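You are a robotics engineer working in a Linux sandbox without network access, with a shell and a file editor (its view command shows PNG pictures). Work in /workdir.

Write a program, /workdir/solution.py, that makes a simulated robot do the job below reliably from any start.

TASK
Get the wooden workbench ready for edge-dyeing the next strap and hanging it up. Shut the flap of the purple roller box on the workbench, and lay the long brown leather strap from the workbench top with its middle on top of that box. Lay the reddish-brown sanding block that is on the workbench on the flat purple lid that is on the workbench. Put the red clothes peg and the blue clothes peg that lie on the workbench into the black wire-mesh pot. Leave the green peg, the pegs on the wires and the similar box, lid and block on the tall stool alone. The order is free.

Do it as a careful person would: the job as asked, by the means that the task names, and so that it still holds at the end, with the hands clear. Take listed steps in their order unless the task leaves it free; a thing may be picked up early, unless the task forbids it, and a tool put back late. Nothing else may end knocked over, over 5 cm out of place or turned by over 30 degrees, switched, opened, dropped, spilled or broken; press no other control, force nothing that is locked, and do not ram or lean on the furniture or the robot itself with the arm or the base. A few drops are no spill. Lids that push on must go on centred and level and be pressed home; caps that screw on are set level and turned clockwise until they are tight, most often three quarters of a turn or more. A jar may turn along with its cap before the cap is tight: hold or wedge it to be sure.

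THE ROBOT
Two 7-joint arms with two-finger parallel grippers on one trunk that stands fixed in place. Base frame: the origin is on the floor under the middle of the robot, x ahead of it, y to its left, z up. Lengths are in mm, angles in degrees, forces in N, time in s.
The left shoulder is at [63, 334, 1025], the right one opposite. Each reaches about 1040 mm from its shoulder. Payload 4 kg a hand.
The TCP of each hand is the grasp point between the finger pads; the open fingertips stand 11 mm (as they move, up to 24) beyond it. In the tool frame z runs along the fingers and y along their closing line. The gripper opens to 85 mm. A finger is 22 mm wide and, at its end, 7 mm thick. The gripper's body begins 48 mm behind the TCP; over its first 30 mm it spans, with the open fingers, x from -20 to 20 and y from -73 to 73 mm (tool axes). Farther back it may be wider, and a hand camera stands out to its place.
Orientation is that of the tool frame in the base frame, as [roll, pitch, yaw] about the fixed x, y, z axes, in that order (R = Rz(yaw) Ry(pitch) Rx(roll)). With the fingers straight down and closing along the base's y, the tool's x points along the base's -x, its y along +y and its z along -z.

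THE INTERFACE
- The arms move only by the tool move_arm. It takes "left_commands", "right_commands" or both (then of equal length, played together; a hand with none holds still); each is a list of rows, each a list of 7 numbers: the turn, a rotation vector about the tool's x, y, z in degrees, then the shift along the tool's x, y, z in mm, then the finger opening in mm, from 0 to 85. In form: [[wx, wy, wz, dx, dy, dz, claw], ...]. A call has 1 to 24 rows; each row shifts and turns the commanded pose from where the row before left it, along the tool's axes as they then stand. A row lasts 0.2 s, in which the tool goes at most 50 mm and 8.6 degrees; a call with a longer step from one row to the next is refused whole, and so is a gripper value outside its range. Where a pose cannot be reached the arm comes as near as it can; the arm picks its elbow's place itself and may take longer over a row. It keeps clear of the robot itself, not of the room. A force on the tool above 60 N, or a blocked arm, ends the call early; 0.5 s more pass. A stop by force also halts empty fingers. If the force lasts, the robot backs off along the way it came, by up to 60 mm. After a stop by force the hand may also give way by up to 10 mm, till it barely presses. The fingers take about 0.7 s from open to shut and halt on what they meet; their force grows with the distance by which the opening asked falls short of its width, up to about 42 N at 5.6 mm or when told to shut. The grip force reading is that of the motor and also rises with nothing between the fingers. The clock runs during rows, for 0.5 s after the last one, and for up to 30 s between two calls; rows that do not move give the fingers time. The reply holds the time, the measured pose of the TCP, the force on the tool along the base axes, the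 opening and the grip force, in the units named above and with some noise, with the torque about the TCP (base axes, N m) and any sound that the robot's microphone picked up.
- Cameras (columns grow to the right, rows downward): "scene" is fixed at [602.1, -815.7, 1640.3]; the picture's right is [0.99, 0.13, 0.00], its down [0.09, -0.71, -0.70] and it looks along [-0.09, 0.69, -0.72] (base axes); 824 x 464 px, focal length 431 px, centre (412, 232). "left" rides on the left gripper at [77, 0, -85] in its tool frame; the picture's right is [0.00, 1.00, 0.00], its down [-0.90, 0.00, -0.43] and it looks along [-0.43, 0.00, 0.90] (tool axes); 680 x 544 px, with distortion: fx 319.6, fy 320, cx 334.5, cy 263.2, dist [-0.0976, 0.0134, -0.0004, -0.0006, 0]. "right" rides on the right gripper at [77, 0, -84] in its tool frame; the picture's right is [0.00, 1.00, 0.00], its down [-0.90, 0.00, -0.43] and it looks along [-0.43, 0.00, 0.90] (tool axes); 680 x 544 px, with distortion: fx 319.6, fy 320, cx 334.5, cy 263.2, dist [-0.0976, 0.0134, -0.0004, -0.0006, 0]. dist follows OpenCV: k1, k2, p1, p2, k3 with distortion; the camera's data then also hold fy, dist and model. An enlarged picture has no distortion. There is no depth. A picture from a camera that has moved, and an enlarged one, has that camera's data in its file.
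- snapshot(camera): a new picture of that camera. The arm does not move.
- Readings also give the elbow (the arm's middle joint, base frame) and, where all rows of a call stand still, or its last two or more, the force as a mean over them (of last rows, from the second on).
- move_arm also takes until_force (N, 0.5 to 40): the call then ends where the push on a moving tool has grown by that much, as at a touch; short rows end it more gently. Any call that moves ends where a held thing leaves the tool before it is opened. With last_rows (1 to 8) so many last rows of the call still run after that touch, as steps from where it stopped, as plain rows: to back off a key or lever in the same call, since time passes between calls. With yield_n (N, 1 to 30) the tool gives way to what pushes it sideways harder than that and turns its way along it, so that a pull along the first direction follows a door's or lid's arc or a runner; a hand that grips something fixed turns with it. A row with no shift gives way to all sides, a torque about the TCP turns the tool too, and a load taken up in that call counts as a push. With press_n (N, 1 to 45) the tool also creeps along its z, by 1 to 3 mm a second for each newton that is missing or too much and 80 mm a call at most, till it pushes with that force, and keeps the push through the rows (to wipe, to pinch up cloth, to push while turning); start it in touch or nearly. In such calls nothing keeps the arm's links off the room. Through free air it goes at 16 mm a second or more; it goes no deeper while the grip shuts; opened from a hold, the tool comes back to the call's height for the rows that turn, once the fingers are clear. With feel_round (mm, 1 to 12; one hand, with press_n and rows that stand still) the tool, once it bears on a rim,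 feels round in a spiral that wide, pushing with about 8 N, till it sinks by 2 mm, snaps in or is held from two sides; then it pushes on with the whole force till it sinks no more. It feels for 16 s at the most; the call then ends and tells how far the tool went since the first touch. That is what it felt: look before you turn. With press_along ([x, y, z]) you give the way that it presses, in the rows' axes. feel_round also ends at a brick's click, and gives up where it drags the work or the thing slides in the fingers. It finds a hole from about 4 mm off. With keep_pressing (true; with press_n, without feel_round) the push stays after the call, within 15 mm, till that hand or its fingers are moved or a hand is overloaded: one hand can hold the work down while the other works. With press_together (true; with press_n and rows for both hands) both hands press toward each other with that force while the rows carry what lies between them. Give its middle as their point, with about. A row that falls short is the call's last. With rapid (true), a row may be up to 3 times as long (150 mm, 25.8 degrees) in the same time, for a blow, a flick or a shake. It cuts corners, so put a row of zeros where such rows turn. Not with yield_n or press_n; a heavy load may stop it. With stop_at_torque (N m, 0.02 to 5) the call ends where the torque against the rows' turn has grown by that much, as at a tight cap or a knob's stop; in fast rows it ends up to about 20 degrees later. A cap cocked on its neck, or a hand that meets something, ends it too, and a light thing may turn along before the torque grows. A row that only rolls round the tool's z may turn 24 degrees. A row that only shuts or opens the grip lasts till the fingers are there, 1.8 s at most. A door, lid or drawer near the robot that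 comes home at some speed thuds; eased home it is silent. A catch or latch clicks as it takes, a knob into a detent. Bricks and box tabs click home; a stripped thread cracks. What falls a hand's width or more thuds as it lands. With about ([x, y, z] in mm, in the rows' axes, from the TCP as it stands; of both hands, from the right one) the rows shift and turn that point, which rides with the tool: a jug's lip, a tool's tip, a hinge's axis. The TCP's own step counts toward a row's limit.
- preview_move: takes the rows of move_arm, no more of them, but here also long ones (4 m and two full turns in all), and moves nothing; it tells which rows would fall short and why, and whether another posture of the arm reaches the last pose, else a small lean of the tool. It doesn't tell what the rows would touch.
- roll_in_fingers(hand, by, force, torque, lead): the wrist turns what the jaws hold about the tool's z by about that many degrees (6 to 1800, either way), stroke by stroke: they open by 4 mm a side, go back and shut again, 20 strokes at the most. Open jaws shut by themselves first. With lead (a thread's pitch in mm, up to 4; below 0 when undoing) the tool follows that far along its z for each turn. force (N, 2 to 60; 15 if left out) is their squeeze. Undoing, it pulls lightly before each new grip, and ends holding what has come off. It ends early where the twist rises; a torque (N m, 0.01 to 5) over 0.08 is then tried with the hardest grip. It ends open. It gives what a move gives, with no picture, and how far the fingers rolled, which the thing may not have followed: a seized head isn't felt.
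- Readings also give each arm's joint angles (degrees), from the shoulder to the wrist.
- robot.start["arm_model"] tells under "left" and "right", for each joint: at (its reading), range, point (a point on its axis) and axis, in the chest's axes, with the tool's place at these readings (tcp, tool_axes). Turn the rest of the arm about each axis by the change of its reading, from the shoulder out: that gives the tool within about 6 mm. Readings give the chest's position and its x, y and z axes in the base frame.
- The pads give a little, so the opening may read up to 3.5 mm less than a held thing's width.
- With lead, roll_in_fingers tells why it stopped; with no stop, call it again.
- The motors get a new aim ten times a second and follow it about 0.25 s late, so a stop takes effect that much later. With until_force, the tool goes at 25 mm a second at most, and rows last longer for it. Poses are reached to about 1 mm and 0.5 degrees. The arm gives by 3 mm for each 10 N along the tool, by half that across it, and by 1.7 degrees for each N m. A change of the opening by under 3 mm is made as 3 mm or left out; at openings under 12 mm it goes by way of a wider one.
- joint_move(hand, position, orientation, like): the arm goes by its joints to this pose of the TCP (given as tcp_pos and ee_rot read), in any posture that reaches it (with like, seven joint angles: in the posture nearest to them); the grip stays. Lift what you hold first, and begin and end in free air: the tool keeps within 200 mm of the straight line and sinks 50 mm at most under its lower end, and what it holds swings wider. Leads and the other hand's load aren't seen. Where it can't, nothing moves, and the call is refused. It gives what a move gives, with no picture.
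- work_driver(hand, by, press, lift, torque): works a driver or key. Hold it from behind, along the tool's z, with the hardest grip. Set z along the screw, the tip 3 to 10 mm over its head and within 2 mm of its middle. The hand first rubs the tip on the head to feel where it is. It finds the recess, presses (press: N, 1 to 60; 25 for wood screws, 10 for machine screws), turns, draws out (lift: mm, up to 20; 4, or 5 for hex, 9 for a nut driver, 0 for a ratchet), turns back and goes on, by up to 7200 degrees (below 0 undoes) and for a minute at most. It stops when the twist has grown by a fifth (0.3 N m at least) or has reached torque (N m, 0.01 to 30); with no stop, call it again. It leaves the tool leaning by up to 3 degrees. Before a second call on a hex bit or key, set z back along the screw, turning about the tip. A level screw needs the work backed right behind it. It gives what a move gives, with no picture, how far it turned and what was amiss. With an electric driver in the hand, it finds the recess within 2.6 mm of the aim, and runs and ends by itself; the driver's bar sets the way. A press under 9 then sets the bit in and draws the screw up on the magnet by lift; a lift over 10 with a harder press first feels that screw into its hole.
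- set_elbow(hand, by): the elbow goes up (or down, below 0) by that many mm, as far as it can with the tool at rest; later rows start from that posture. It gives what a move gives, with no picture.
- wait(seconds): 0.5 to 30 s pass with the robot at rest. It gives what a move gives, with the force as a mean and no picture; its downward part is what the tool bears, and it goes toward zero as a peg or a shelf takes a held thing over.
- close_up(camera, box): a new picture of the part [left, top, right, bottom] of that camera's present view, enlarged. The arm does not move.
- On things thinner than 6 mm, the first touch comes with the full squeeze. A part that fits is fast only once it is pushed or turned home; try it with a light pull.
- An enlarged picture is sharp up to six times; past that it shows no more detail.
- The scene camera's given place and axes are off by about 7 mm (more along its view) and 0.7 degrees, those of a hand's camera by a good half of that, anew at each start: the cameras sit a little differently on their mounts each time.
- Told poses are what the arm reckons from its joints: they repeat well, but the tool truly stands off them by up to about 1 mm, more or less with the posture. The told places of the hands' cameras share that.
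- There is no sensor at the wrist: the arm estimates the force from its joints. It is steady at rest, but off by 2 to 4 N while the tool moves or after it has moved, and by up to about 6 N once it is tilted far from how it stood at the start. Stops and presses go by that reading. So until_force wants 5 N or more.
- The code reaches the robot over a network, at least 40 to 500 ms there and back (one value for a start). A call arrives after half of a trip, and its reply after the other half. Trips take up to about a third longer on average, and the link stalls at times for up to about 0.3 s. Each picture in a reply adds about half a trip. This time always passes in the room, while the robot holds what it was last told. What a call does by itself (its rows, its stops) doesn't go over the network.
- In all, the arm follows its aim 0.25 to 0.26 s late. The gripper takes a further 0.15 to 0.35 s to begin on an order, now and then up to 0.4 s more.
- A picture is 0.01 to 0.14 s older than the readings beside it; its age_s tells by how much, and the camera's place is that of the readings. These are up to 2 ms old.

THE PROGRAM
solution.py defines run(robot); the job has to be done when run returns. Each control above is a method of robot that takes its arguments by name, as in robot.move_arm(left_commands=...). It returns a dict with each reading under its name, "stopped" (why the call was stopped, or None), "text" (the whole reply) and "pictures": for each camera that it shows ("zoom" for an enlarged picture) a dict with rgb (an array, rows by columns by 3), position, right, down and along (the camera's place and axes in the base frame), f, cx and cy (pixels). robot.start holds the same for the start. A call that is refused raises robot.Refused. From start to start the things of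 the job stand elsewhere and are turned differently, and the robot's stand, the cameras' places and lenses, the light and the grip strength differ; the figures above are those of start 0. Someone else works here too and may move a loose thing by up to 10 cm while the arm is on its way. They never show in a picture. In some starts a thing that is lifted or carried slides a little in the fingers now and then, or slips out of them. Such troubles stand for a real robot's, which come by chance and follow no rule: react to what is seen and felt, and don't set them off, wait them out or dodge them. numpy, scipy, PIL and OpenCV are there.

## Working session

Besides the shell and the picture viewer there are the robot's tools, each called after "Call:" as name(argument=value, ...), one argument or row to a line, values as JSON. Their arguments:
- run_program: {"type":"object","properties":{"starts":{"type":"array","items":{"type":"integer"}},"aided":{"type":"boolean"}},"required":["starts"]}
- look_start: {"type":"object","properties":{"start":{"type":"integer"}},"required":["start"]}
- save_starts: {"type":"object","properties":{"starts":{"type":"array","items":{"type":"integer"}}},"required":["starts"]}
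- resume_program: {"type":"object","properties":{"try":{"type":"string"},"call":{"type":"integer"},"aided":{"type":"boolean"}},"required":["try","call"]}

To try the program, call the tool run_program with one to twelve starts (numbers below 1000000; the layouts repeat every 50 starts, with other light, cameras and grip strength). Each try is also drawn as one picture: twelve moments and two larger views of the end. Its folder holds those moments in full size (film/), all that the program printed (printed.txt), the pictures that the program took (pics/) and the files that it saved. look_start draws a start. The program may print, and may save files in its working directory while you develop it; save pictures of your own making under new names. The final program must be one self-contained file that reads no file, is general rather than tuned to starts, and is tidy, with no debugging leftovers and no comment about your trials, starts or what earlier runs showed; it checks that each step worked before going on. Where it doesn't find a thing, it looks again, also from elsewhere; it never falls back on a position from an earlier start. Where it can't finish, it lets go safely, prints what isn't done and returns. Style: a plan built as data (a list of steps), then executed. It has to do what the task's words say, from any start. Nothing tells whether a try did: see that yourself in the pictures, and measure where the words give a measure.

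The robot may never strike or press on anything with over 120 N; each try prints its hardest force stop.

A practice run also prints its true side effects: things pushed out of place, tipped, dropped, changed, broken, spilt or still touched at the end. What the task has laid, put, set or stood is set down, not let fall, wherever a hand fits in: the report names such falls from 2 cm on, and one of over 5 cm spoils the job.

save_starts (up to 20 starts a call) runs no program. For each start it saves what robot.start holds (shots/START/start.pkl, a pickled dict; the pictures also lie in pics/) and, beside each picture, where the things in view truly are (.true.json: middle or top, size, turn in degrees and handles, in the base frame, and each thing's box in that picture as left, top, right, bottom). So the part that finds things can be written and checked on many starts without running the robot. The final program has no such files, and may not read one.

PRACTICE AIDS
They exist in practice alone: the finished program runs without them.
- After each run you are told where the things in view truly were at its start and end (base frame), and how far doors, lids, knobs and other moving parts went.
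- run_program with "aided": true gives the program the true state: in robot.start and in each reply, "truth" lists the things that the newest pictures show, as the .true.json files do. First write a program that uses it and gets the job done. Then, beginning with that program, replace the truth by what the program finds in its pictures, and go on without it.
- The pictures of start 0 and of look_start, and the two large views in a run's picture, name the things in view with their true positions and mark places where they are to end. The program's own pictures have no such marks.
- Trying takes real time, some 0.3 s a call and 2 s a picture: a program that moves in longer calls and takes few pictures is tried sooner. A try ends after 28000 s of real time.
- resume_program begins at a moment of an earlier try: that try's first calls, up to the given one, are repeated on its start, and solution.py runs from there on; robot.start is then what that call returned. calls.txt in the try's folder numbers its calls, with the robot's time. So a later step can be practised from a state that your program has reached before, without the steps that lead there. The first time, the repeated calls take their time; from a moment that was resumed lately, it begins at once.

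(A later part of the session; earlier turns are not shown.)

View /workdir/runs/017_start9/film.png

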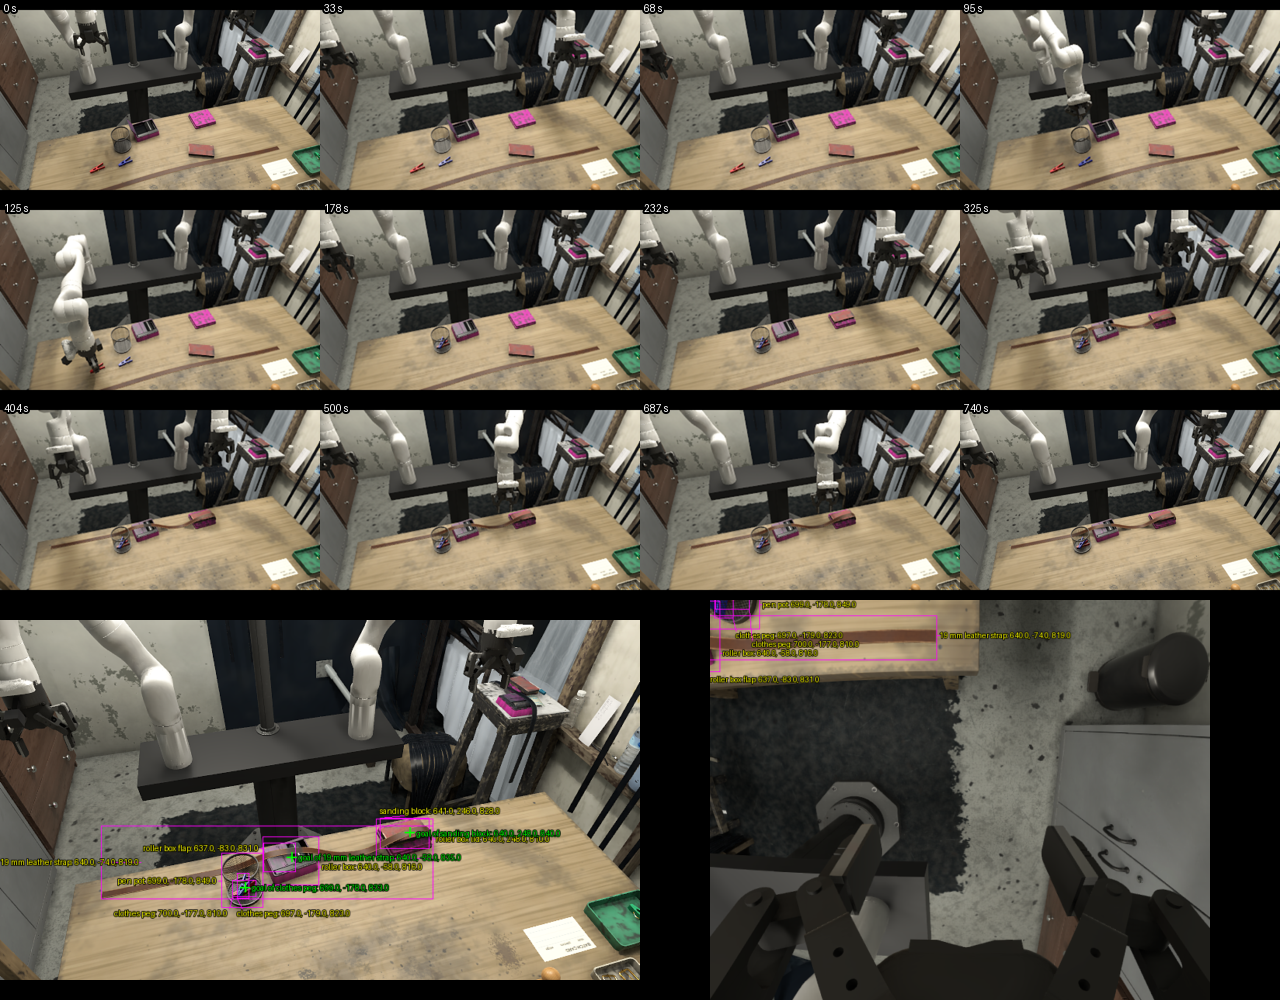

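```bash
cd /workdir && wc -l parts/*.py && cat parts/10_head.py parts/20_arms.py
```

```text
  112 parts/10_head.py
  126 parts/20_arms.py
  129 parts/30_views.py
  229 parts/35_things.py
  165 parts/40_bench.py
  255 parts/50_worker.py
  414 parts/60_job.py
   66 parts/70_plan.py
 1496 total
"""Ready the workbench: shut the roller box, pegs into the pot, block on the lid, strap across the box.

Lengths are in mm, angles in degrees, forces in N.
A hand's pose is [x, y, z, yaw, pitch, roll]: the middle of the shut fingertips, the heading of the
tool's x, the lean of the fingers toward that heading, and their lean to the left of it.
A thing's place is [x, y, yaw] on the bench.
"""
import copy
import itertools
from dataclasses import dataclass, replace
from functools import partial

import cv2
import numpy as np
from scipy import ndimage
from scipy.spatial.transform import Rotation

HANDS = ("left", "right")
UP = np.array([0.0, 0.0, 1.0])

TIP = 24.0              # shut fingertips beyond the TCP
OPEN = 85.0
TRAVEL = 140.0          # fingertips over the bench on their way, above all that stands in the work area


class Trouble(Exception):
    """An attempt at a step did not work out."""


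# ---------------------------------------------------------------- geometry

def heading(angle):
    a = np.radians(angle)
    return np.stack([np.cos(a), np.sin(a)], -1)


def bearing(vector):
    return np.degrees(np.arctan2(vector[..., 1], vector[..., 0]))


def wrap(angle, period=360.0):
    return (angle + period / 2) % period - period / 2


def norm(vector):
    return np.linalg.norm(vector, axis=-1)


def turned(points, angle):
    c, s = np.cos(np.radians(angle)), np.sin(np.radians(angle))
    return np.stack([c * points[..., 0] - s * points[..., 1], s * points[..., 0] + c * points[..., 1]], -1)


def to_bench(place, points):
    return place[..., :2] + turned(np.asarray(points, float), place[..., 2])


def to_thing(place, points):
    return turned(points[..., :2] - place[:2], -place[2])


def at_height(points, z):
    return np.concatenate([points, np.broadcast_to(z, points.shape[:-1])[..., None]], -1)


def grid(*axes):
    return np.array(list(itertools.product(*axes)), float)


def tool_axes(pose):
    angles = np.stack([180 + pose[..., 5], -pose[..., 4], pose[..., 3]], -1)
    return Rotation.from_euler("xyz", angles.reshape(-1, 3), degrees=True).as_matrix().reshape(*pose.shape[:-1], 3, 3)


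def lifted(pose, by):
    return pose + [0, 0, by, 0, 0, 0]


def tip_shortfall(opening):
    """How far the fingertips stand behind their shut place at this opening."""
    link = 57.15
    return link - np.sqrt(link ** 2 - (opening / 2 - 6) ** 2)


def fingertip_corners(opening):
    half = opening / 2
    return grid([-11, 11], [-half - 7, -half, half, half + 7], [-tip_shortfall(opening)])


def lowest_corner(pose, opening):
    """Height of the lowest fingertip corner over the pose's point."""
    return (tool_axes(pose)[..., 2, :] @ fingertip_corners(opening).T).min(-1)


def hand_points(opening):
    """Points on the outside of the hand, in tool axes from the pose's point."""
    half, short = opening / 2, tip_shortfall(opening)
    knuckle = 63 + 10 * opening / OPEN
    profile = [(11, half + 7, short), (11, half + 13, short + 15), (12, half + 17, short + 28),
               (14, half + 32, short + 43), (14, (half + 32 + knuckle) / 2, short / 2 + 62),
               (14, knuckle, 82), (14, knuckle - 3, 100), (20, half + 10, short + 45), (20, 25, 75)]
    fingers = [grid([-x, 0, x], [-y, y], [-back]) for x, y, back in profile]
    rings = [at_height(radius * heading(np.arange(0, 360, 30)), -back)
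             for radius, back in ((40, 100), (45, 130), (48, 170), (48, 240), (50, 330))]
    fittings = [grid([55, 80, 108], [-24, 0, 24], [-95, -145]), grid([-62], [-22, 22], [-105, -150]),
                grid([90], [-45, 0, 45], [-190, -230])]
    return np.concatenate([fingertip_corners(opening)] + fingers + rings + fittings)


def hand_at(poses, opening):
    return poses[..., None, :3] + hand_points(opening) @ tool_axes(poses).swapaxes(-1, -2)

# ---------------------------------------------------------------- arms

class Arms:
    """Moves the hands through poses and keeps the latest readings."""

    STRETCH_MARGIN = 7.0
    WRIST_TURN = 130.0
    PLAIN_POSTURE = [0, 20, 0, 75, 0, 70, 0]        # elbow up, no joint wound up

    def __init__(self, robot):
        self.robot = robot
        self.reading, self.clicks, self.slipped = robot.start, 0, set()
        self.pose, self.opening, self.shoulder, self.span, self.wrist = {}, {}, {}, {}, {}
        for hand in HANDS:
            model = robot.start["arm_model"][hand]
            joints = np.array(model["point"]) + robot.start["chest position"]
            self.shoulder[hand] = np.append(joints[0, :2], joints[1, 2])
            self.span[hand] = norm(joints[3] - joints[1]) + norm(joints[5] - joints[3]) - self.STRETCH_MARGIN
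            self.wrist[hand] = norm(np.subtract(model["tcp"], model["point"][5])) + TIP
            self.opening[hand] = OPEN
            wound = model["axis"][6][2] * model["at"][6]
            self.pose[hand] = self.measured(hand, near_yaw=wound)

    def measured(self, hand, near_yaw=None):
        roll, pitch, yaw = self.reading[hand + "_ee_rot"]
        near_yaw = self.pose[hand][3] if near_yaw is None else near_yaw
        pose = np.array([*self.reading[hand + "_tcp_pos"], near_yaw + wrap(yaw - near_yaw), -pitch, wrap(roll - 180)])
        pose[:3] += TIP * tool_axes(pose)[:, 2]
        return pose

    def width(self, hand):
        return self.reading[hand + "_grip_width"]

    def note(self, reading):
        self.reading = reading
        self.clicks += any(line.startswith("heard") and "click" in line for line in reading["text"].splitlines())
        if self.stopped_by_slip():
            self.slipped |= {hand for hand in HANDS if hand + " hand" in reading["stopped"]}

    def stopped_by_slip(self):
        return "left the tool" in (self.reading["stopped"] or "")

    def spare_reach(self, hand, pose):
        """How much farther the arm could stretch; negative where the pose is out of reach."""
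        arm = pose[..., :3] - self.wrist[hand] * tool_axes(pose)[..., 2] - self.shoulder[hand]
        wound_up = np.abs(pose[..., 3] - bearing(arm)) > self.WRIST_TURN
        return np.where(wound_up, -1e3, self.span[hand] - norm(arm))

    def within_reach(self, hand, pose):
        """The pose, with the fingers leaning away from the shoulder as far as the arm's length demands."""
        away = heading(bearing(pose[:2] - self.shoulder[hand][:2]) - pose[3])
        options = pose + np.arange(0, 50, 0.5)[:, None] * [0, 0, 0, 0, *away]
        return options[np.argmax(self.spare_reach(hand, options) >= -1)]

    def move(self, targets, step=40.0, opening=None, **options):
        """Goes straight to {hand: pose}; tells whether the whole way was gone without a stop."""
        count = 1
        for hand, target in targets.items():
            way = target - self.pose[hand]
            count = max(count, np.ceil(norm(way[:3]) / step), np.ceil(norm(way[3:]) / 7.0))
            if opening is not None:
                self.opening[hand] = opening
        shares = np.arange(1, count + 1) / count
        return self.follow({hand: self.pose[hand] + shares[:, None] * (target - self.pose[hand])
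                            for hand, target in targets.items()}, **options)

    def follow(self, paths, **options):
        """Goes through {hand: poses}, a pose a row; tells whether the whole way was gone without a stop."""
        paths = {hand: [self.within_reach(hand, pose) for pose in path] for hand, path in paths.items()}
        return all(self.play({hand: path[i:i + 24] for hand, path in paths.items()}, **options)
                   for i in range(0, max(map(len, paths.values())), 24))

    def play(self, paths, give=2.5, **options):
        """One call of rows. A hand that ends more than `give` off its last pose counts as standing where it is."""
        commands = {}
        for hand, path in paths.items():
            poses = np.array([self.pose[hand], *path])
            axes = tool_axes(poses)
            shifts = np.einsum("nij,ni->nj", axes[:-1], np.diff(poses[:, :3] - TIP * axes[:, :, 2], axis=0))
            turns = Rotation.from_matrix(axes[:-1].transpose(0, 2, 1) @ axes[1:]).as_rotvec(degrees=True)
            commands[hand + "_commands"] = np.c_[turns, shifts, np.full(len(path), self.opening[hand])].tolist()
        self.note(self.robot.move_arm(**commands, **options))
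        for hand, path in paths.items():
            self.pose[hand] = path[-1]
            error = self.measured(hand) - path[-1]
            if self.reading["stopped"] or norm(error[:3]) > give or norm(error[3:]) > 0.6 * give:
                self.pose[hand] = path[-1] + error
        return not self.reading["stopped"]

    def go(self, targets, **options):
        """A move through free air, which has to arrive."""
        for _ in range(3):
            if not self.move(targets, **options) and not self.stopped_by_slip():
                raise Trouble("a move was stopped: " + self.reading["stopped"])
            if all(norm((self.pose[h] - self.within_reach(h, t))[:3]) < 1 for h, t in targets.items()):
                return
        if any(norm((self.pose[h] - t)[:3]) > 8 for h, t in targets.items()):
            raise Trouble("a hand did not get to its place")

    def feel(self, hand, target, force=6.0):
        """Goes gently toward the target; tells whether the hand touched something on the way."""
        unstopped = self.move({hand: target}, step=4.0, until_force=force)
        return not unstopped or norm((self.pose[hand] - target)[:3]) > 4

    def grip(self, hands, opening):
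        for hand in hands:
            self.opening[hand] = opening
        self.play({hand: [self.pose[hand]] * 3 for hand in hands})

    def press(self, hand, force, openings):
        """Pushes straight down with this force while the fingers go through these openings."""
        commands = {hand + "_commands": [[0.0] * 6 + [opening] for opening in openings]}
        down = -tool_axes(self.pose[hand])[2]
        self.note(self.robot.move_arm(**commands, press_n=force, press_along=down.tolist()))
        self.opening[hand], self.pose[hand] = openings[-1], self.measured(hand)

    def settle(self):
        self.note(self.robot.wait(seconds=0.5))

    def unwind(self, hand, pose):
        """Takes an arm whose joints are wound up to this pose in the plain posture."""
        if abs(np.subtract(self.reading[hand + "_joint angles"], self.PLAIN_POSTURE)).max() > 70:
            tcp = pose[:3] - TIP * tool_axes(pose)[:, 2]
            self.note(self.robot.joint_move(hand=hand, position=tcp.tolist(), like=self.PLAIN_POSTURE,
                                            orientation=[float(180 + pose[5]), float(-pose[4]), float(pose[3])]))
            self.pose[hand] = self.measured(hand, near_yaw=pose[3])
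```

```bash
cd /workdir && cat parts/30_views.py parts/35_things.py
```

```text
# ---------------------------------------------------------------- pictures

CELL = 2.0                                  # side of a cell in a map of the bench
MAP_ORIGIN = np.array([250.0, -1000.0])
MAP_SHAPE = (450, 1000)
MAP_POINTS = MAP_ORIGIN + CELL * np.stack(np.indices(MAP_SHAPE), -1)

# Right halves of the fingers' backs, the pads and the slit between them, as the hand's camera sees them, with shades.
FINGERTIP_LOOKS = (([(10, 5), (12, 8), (13.3, 15)], 0), ([(5.5, 0.2), (6.4, 15)], 150), ([(0.5, 0.2), (0.6, 15)], 30))


def ramp(value, zero, one):
    return np.clip((value - zero) / (one - zero), 0, 1)


def map_value(cells, points):
    index = np.clip(np.round((points - MAP_ORIGIN) / CELL).astype(int), 0, np.subtract(MAP_SHAPE, 1))
    return cells[index[..., 0], index[..., 1]]


def disc(radius):
    return cv2.getStructuringElement(cv2.MORPH_ELLIPSE, (2 * int(radius) + 1,) * 2)


def fill_hull(image, pixels, value):
    cv2.fillConvexPoly(image, cv2.convexHull(np.round(pixels * 16).astype(np.int32)), value, shift=4)


class View:
    """A hand camera's picture, freed of distortion, with its pixels sorted by colour."""

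    BORDER = 40

    def __init__(self, picture, pose, opening, mount_error):
        self.pose = pose
        self.eye = picture["position"] + tool_axes(pose) @ mount_error
        self.axes = np.array([picture["right"], picture["down"], picture["along"]], float)
        lens = np.array([[picture["f"], 0, picture["cx"]], [0, picture["fy"], picture["cy"]], [0, 0, 1]])
        self.lens = lens + [[0, 0, self.BORDER], [0, 0, self.BORDER], [0, 0, 0]]
        rows, columns = picture["rgb"].shape[:2]
        self.size = (columns + 2 * self.BORDER, rows + 2 * self.BORDER)
        u, v = cv2.initUndistortRectifyMap(lens, np.array(picture["dist"]), None, self.lens, self.size, cv2.CV_32F)
        self.rgb = cv2.remap(picture["rgb"].astype(np.float32), u, v, cv2.INTER_LINEAR)
        framed = (u > 2) & (u < columns - 3) & (v > 2) & (v < rows - 3)
        self.seen = (framed & ~self.own_fingers(opening)).astype(np.float32)
        self.tones = self.tones_against_wood()
        self.colours = self.sort_colours()

    def project(self, points):
        local = (points - self.eye) @ self.axes.T
        return (local[..., :2] / np.maximum(local[..., 2:], 5.0)) * np.diag(self.lens)[:2] + self.lens[:2, 2]

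    def sample(self, image, points):
        pixels = self.project(points)
        return ndimage.map_coordinates(image, [pixels[..., 1], pixels[..., 0]], order=1)

    def flatten(self, image, z):
        """The image as a map of the level plane at height z."""
        plane = np.array([[0, CELL, 0], [CELL, 0, 0], [*MAP_ORIGIN, z] - self.eye]).T
        return cv2.warpPerspective(image, self.lens @ self.axes @ plane, MAP_SHAPE[::-1],
                                   flags=cv2.INTER_LINEAR | cv2.WARP_INVERSE_MAP)

    def as_if_at(self, pose):
        """The same picture as if taken with the hand at another pose: right for whatever rides in the hand."""
        turn = tool_axes(pose) @ tool_axes(self.pose).T
        view = copy.copy(self)
        view.pose, view.eye, view.axes = pose, pose[:3] + turn @ (self.eye - self.pose[:3]), self.axes @ turn.T
        return view

    def without(self, pixels):
        """The same view with the hull of these pixels blanked out."""
        mask = np.ones_like(self.seen)
        fill_hull(mask, pixels, 0)
        mask = cv2.erode(mask, disc(10))
        view = copy.copy(self)
        view.seen, view.colours = self.seen * mask, {name: share * mask for name, share in self.colours.items()}
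        return view

    def own_fingers(self, opening):
        half, short = opening / 2, tip_shortfall(opening)
        pad = grid([-11, 11], [half, half + 8], [-short, -short - 38])
        joint = np.r_[grid([-12, 12], [half + 4, half + 13], [-short - 18, -short - 45]), pad[1::2]]
        links = np.r_[grid([-18, 19], [half + 2, half + 22], [-short - 38]), grid([14], [half + 34], [-short - 46]),
                      grid([20], [5, 75], [-84])]
        body = grid([-20, 19], [-45, 45], [-72, -90])
        mask = np.zeros(self.size[::-1], np.uint8)
        for part, side in itertools.product((pad, joint, links, body), (-1, 1)):
            fill_hull(mask, self.project(self.pose[:3] + (part * [1, side, 1]) @ tool_axes(self.pose).T), 1)
        return cv2.dilate(mask, disc(6)) > 0

    def mount_error(self):
        """How the camera sits off its told place, from where the shut fingertips show against the bare bench."""
        axes = tool_axes(self.pose)
        edge = self.pose[:3] + axes @ [11, 0, 0]
        scale = np.diag(self.lens)[:2] / ((edge - self.eye) @ self.axes[2])
        pattern, origin, reach = np.ones((48, 81), np.uint8) * 255, np.array([40, 12]), 35
        for outline, shade in FINGERTIP_LOOKS:
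            fill_hull(pattern, origin + scale * np.r_[outline, np.multiply(outline, [-1, 1])], shade)
        left, top = np.round(self.project(edge)).astype(int) - origin - reach
        window = self.tones[top:top + pattern.shape[0] + 2 * reach, left:left + pattern.shape[1] + 2 * reach, 2]
        _, best, _, at = cv2.minMaxLoc(cv2.matchTemplate(window, pattern.astype(np.float32), cv2.TM_CCOEFF_NORMED))
        if best < 0.65:
            raise Trouble("the fingertips do not stand out against the bench")
        shift = (origin + [left, top] + at - self.project(edge)) / scale
        return -shift @ self.axes[:2] @ axes

    def tones_against_wood(self):
        """Redness, blueness and lightness of each pixel, as logarithms, with the bench's wood at zero."""
        r, g, b = cv2.split(np.log(cv2.GaussianBlur(self.rgb, (0, 0), 0.7) + 10))
        tones = np.dstack([r - g, b - g, g])
        wood = (self.seen > 0) & (abs(r - g - 0.17) < 0.14) & (abs(b - g + 0.29) < 0.21) & (g > 4.3)
        if wood.sum() < 2000:
            raise Trouble("the bench is not in view")
        return tones - np.median(tones[wood], axis=0)

    def sort_colours(self):
        red, blue, light = cv2.split(self.tones)
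        colours = {
            "wood": ramp(red, 0.13, 0.07) * ramp(blue, 0.16, 0.09) * ramp(red, -0.13, -0.08) * ramp(light, -1.5, -1.1),
            "grey": ramp(blue, 0.09, 0.16) * ramp(red, 0.02, -0.04) * ramp(blue, 0.48, 0.38),
            "purple": ramp(red, -0.05, 0.02) * ramp(blue - 0.45 * red, 0.2, 0.28),
            "salmon": ramp(red, 0.04, 0.11) * ramp(blue - 0.2 * red, 0.04, 0.09) * ramp(blue - 0.45 * red, 0.26, 0.18),
            "leather": ramp(red + 0.8 * blue, 0.06, 0.11) * ramp(red, -0.05, -0.01) * ramp(red + blue, 0.42, 0.32)
            * ramp(light, -0.05, -0.18),
            "red": ramp(red + 0.5 * light, 0.02, 0.18) * ramp(red, 0.15, 0.35) * ramp(blue - 0.3 * red, 0.3, 0.2),
            "blue": ramp(blue + 0.12 * np.minimum(light, 0), 0.26, 0.4) * ramp(red - 0.05 * blue, 0.0, -0.07),
        }
        return {name: share * self.seen for name, share in colours.items()}


# ---------------------------------------------------------------- the things

def drum(radius, zs):
    return np.concatenate([at_height(radius * heading(np.arange(0, 360, 15)), z) for z in zs])


def prism(outline, height):
    return np.concatenate([at_height(np.array(outline, float), z) for z in (0.0, height)])


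@dataclass(eq=False)
class Part:
    """A convex piece of a thing: the colours that speak for it, and those that don't speak against it."""
    corners: np.ndarray
    shows: tuple = ()
    allows: tuple = ()


@dataclass(eq=False)
class Kind:
    """A thing's looks (later parts cover earlier ones) and its bulk as (middle, half sizes, rounding, height)."""
    colour: str
    height: float
    symmetry: float
    parts: tuple
    bulk: tuple


HINGE = np.array([-53.0, 8.0, 31.0])        # middle of the flap's hinge, in the box's axes
FLAP_LENGTH, FLAP_WIDTH, FLAP_OPEN = 58.0, 74.0, 115.0
POT_RADIUS = 41.0
STRAP_LENGTH, STRAP_WIDTH = 880.0, 19.0


def roller_box(angle):
    reach, rise = FLAP_LENGTH * heading(angle)
    flap = HINGE + [[k * reach, side * FLAP_WIDTH / 2, k * rise + 2] for k in (0, 1) for side in (-1, 1)]
    parts = (Part(grid([-55, 54], [-44, 46], [0, 31]), ("purple",), ("grey", "leather")),
             Part(grid([-50, 49], [-41, 38], [31]), ("grey",), ("leather",)),
             Part(flap, ("purple",), ("grey", "leather")))
    bulk = [((0, 0), (56, 46), 0, 34)]
    if angle > 0:
        bulk.append((HINGE[:2] + [reach / 2, 0], (abs(reach) / 2 + 2, FLAP_WIDTH / 2), 0, HINGE[2] + rise + 2))
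    return Kind("purple", 32.0, 360.0, parts, tuple(bulk))


def clothes_peg(shows, allows):
    levers = [[(31, 0), (31, 3 * s), (12, 6.5 * s), (-2, 7 * s), (-2, 0)] for s in (-1, 1)]
    levers += [[(-2, 3 * s), (-2, 7 * s), (-31, 11.5 * s), (-31, 8 * s)] for s in (-1, 1)]
    return Kind(shows[0], 13.0, 360.0, tuple(Part(prism(lever, 12.0), shows, allows) for lever in levers),
                (((0, 0), (31, 13), 0, 13),))


OPEN_BOX, SHUT_BOX = roller_box(FLAP_OPEN), roller_box(0.0)
LID = Kind("purple", 20.0, 180.0, (Part(grid([-59, 59], [-49, 49], [0, 19]), ("purple", "salmon"), ("leather",)),),
           (((0, 0), (59, 49), 0, 20),))
BLOCK = Kind("salmon", 17.0, 180.0, (Part(grid([-57.5, 57.5], [-27, 27], [0, 17]), ("salmon",), ("grey",)),),
             (((0, 0), (57.5, 27), 0, 17),))
POT = Kind("grey", 98.0, 0.0, (Part(drum(POT_RADIUS + 0.5, [96, 98]), ("grey",), ("purple", "leather")),
                               Part(drum(POT_RADIUS - 2.5, [97])),
                               Part(drum(POT_RADIUS, [0, 6]), ("grey", "red", "salmon", "blue"), ("purple", "leather"))),
           (((0, 0), (0, 0), POT_RADIUS + 1, 99),))
RED_PEG, BLUE_PEG = clothes_peg(("red", "salmon"), ("leather",)), clothes_peg(("blue",), ("purple",))


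class Matcher:
    """Lays a kind's outline over some views and tells how well it fits at a place."""

    def __init__(self, kind, views, floor):
        self.kind, self.floor = kind, floor
        self.corners = np.concatenate([part.corners for part in kind.parts])
        self.splits = np.cumsum([len(part.corners) for part in kind.parts])[:-1]
        self.evidence = {view: [self.weigh(view, part) for part in kind.parts] for view in views}

    @staticmethod
    def weigh(view, part):
        if not part.shows:
            return None
        shown = np.minimum(sum(view.colours[name] for name in part.shows), 1)
        allowed = np.minimum(shown + sum(view.colours[name] for name in part.allows), 1)
        return shown + allowed - view.seen

    def points(self, place):
        return at_height(to_bench(place, self.corners[:, :2]), self.floor + self.corners[:, 2])

    def share_seen(self, view, place):
        return view.sample(view.seen, self.points(place)).mean()

    def paint(self, view, place, margin=0):
        """The window of the view that holds the thing, and there the number of the part in each pixel."""
        pixels = view.project(self.points(place))
        low = np.clip(pixels.min(0) - margin, 0, np.subtract(view.size, 1)).astype(int)
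        high = np.clip(pixels.max(0) + margin + 2, low + 1, view.size).astype(int)
        labels = np.zeros((high - low)[::-1], np.uint8)
        for number, outline in enumerate(np.split(pixels - low, self.splits), 1):
            fill_hull(labels, outline, number if self.kind.parts[number - 1].shows else 0)
        return np.s_[low[1]:high[1], low[0]:high[0]], labels

    def score(self, views, place):
        total = 0.0
        for view in views:
            window, labels = self.paint(view, place)
            for number, evidence in enumerate(self.evidence[view], 1):
                if evidence is not None:
                    total += evidence[window][labels == number].sum()
        return total

    def quality(self, view, place):
        """Near 1 where the outline is filled with the right colours and the kind's own colour ends there."""
        margin = 3 + int(10 * view.lens[0, 0] / norm(view.eye - at_height(place[:2], self.floor)))
        window, labels = self.paint(view, place, margin)
        fringe = (cv2.dilate(labels, disc(margin)) > 0) & (cv2.dilate(labels, disc(2)) == 0)
        seen, own = view.seen[window], view.colours[self.kind.colour][window]
        return self.score([view], place) / (seen[labels > 0].sum() + 1) - own[fringe].sum() / (seen[fringe].sum() + 1)

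    def climb(self, views, place):
        moves = np.r_[np.eye(3), -np.eye(3)][[0, 1, 3, 4] if self.kind.symmetry == 0 else slice(None)]
        best = self.score(views, place)
        for stride in (8, 4, 2, 1, 0.5):
            for _ in range(6):
                before = best
                for move in stride * moves:
                    trial = place + [*turned(move[:2], place[2]), move[2]]
                    score = self.score(views, trial)
                    if score > best:
                        best, place = score, trial
                if best == before:
                    break
        return place

    def fit(self, guess, any_turn=False):
        """The best place near a guess, with its quality."""
        views = [view for view in self.evidence if self.share_seen(view, guess) > 0.4]
        if not views:
            return guess, -1.0
        starts = [guess]
        if any_turn and self.kind.symmetry:
            turns = [guess + [0, 0, angle] for angle in np.arange(0, self.kind.symmetry, 15)]
            scores = np.array([self.score(views, place) for place in turns])
            peaks = np.flatnonzero((scores >= np.roll(scores, 1)) & (scores >= np.roll(scores, -1)))
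            starts = [turns[i] for i in sorted(peaks, key=lambda i: -scores[i])[:4]]
        place = max((self.climb(views, start) for start in starts), key=lambda p: self.score(views, p))
        return place, np.mean(sorted(self.quality(view, place) for view in views)[(len(views) - 1) // 2:])

    def search(self, allowed):
        """The best place among the patches of the kind's colour in the allowed cells, with its quality."""
        body = self.kind.parts[-1 if self.kind is POT else 0].corners
        shares = mosaic(self.evidence, self.kind.colour, self.floor + body[:, 2].max())
        radius = norm(body[:, :2]).max()
        patches = cv2.GaussianBlur(shares * allowed, (0, 0), 0.7 * radius / CELL)
        found = [(np.zeros(3), -1.0)]
        for _ in range(5):
            cell = np.unravel_index(np.argmax(patches), MAP_SHAPE)
            if patches[cell] < 0.04:
                break
            place, quality = self.fit(np.append(MAP_POINTS[cell], 0.0), any_turn=True)
            if map_value(allowed, place[:2]):
                found.append((place, quality))
            cv2.circle(patches, (int(cell[1]), int(cell[0])), int(1.6 * radius / CELL), 0, -1)
        return max(found, key=lambda result: result[1])


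def mosaic(views, colour, z):
    """For each cell of the level plane at z, the share of the views that see this colour there."""
    shares = sum(view.flatten(view.colours[colour], z) for view in views)
    return shares / np.maximum(sum(view.flatten(view.seen, z) for view in views), 0.5)


def measure_height(pairs):
    """Height of the level plane on which the wood's grain agrees between the two views of each pair."""
    def grain(view, z):
        light = view.flatten(view.tones[..., 2], z)
        wood = cv2.erode(view.flatten(view.colours["wood"], z), disc(5))
        return np.clip(cv2.GaussianBlur(light, (0, 0), 1) - cv2.GaussianBlur(light, (0, 0), 4), -0.05, 0.05) * wood

    def agreement(z):
        return sum(float((grain(a, z) * grain(b, z)).sum()) for a, b in pairs)

    rough = max(np.arange(700.0, 920.0, 4.0), key=agreement)
    return max(rough + np.arange(-3, 3.1, 0.5), key=agreement)


def find_top(views, z):
    """The cells of the bench top: the largest stretch of wood that all views agree on, with its gaps filled."""
    top = (mosaic(views, "wood", z) > 0.7).astype(np.uint8)
    top = cv2.morphologyEx(top, cv2.MORPH_OPEN, np.ones((9, 9)))
    labels, count = ndimage.label(top)
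    if count == 0:
        raise Trouble("the bench is not in view")
    top = (labels == np.argmax(np.bincount(labels[top > 0]))).astype(np.uint8)
    for operation in (cv2.MORPH_CLOSE, cv2.MORPH_OPEN):
        top = cv2.morphologyEx(top, operation, np.ones((121, 121)), borderValue=0)
    return top > 0


def best_path(merit, side_costs):
    """The rows and columns of the best-paying path down a table; it may begin and end in any row."""
    reach = len(side_costs) // 2
    totals = np.zeros((len(merit) + 1, merit.shape[1] + 2 * reach))
    for row, gains in enumerate(np.pad(merit, ((0, 0), (reach, reach)), constant_values=-np.inf)):
        totals[row + 1] = np.maximum(gains + ndimage.grey_dilation(totals[row], structure=-side_costs), 0)
    row, column = np.unravel_index(totals.argmax(), totals.shape)
    path = []
    while totals[row, column] > 0:
        row -= 1
        path.append((row, column - reach))
        column += np.argmax(totals[row, column - reach:column + reach + 1] - side_costs) - reach
    return np.array(path[::-1], int).reshape(-1, 2).T


def trace_strap(views, z, allowed):
    """The centre line of what shows of the strap, from right to left, a point every few millimetres."""
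    brown = ((mosaic(views, "leather", z) > 0.45) & allowed).astype(np.uint8)
    narrow = cv2.morphologyEx(brown, cv2.MORPH_TOPHAT, disc(STRAP_WIDTH / CELL))
    narrow = cv2.morphologyEx(narrow, cv2.MORPH_OPEN, disc(1))
    points = MAP_POINTS[narrow > 0]
    if len(points) < 300:
        return None
    angle = max(range(0, 180, 5), key=lambda a: np.histogram(turned(points, -a)[:, 1], range(-1600, 1600, 40))[0].max())
    frame = np.append(np.median(points, axis=0), angle)
    stations, sideways = np.arange(-800, 800, CELL), np.arange(-300.0, 300.0)
    cells = map_value(narrow, to_bench(frame, np.stack(np.meshgrid(stations, sideways, indexing="ij"), -1)))
    filled = ndimage.uniform_filter1d(cells.astype(float), int(STRAP_WIDTH), axis=1)
    rows, columns = best_path(filled - 0.3, 0.03 * np.arange(-3, 4) ** 2)
    if len(rows) < 50:
        return None
    return to_bench(frame, np.c_[stations[rows], ndimage.gaussian_filter1d(sideways[columns], 5)])
```

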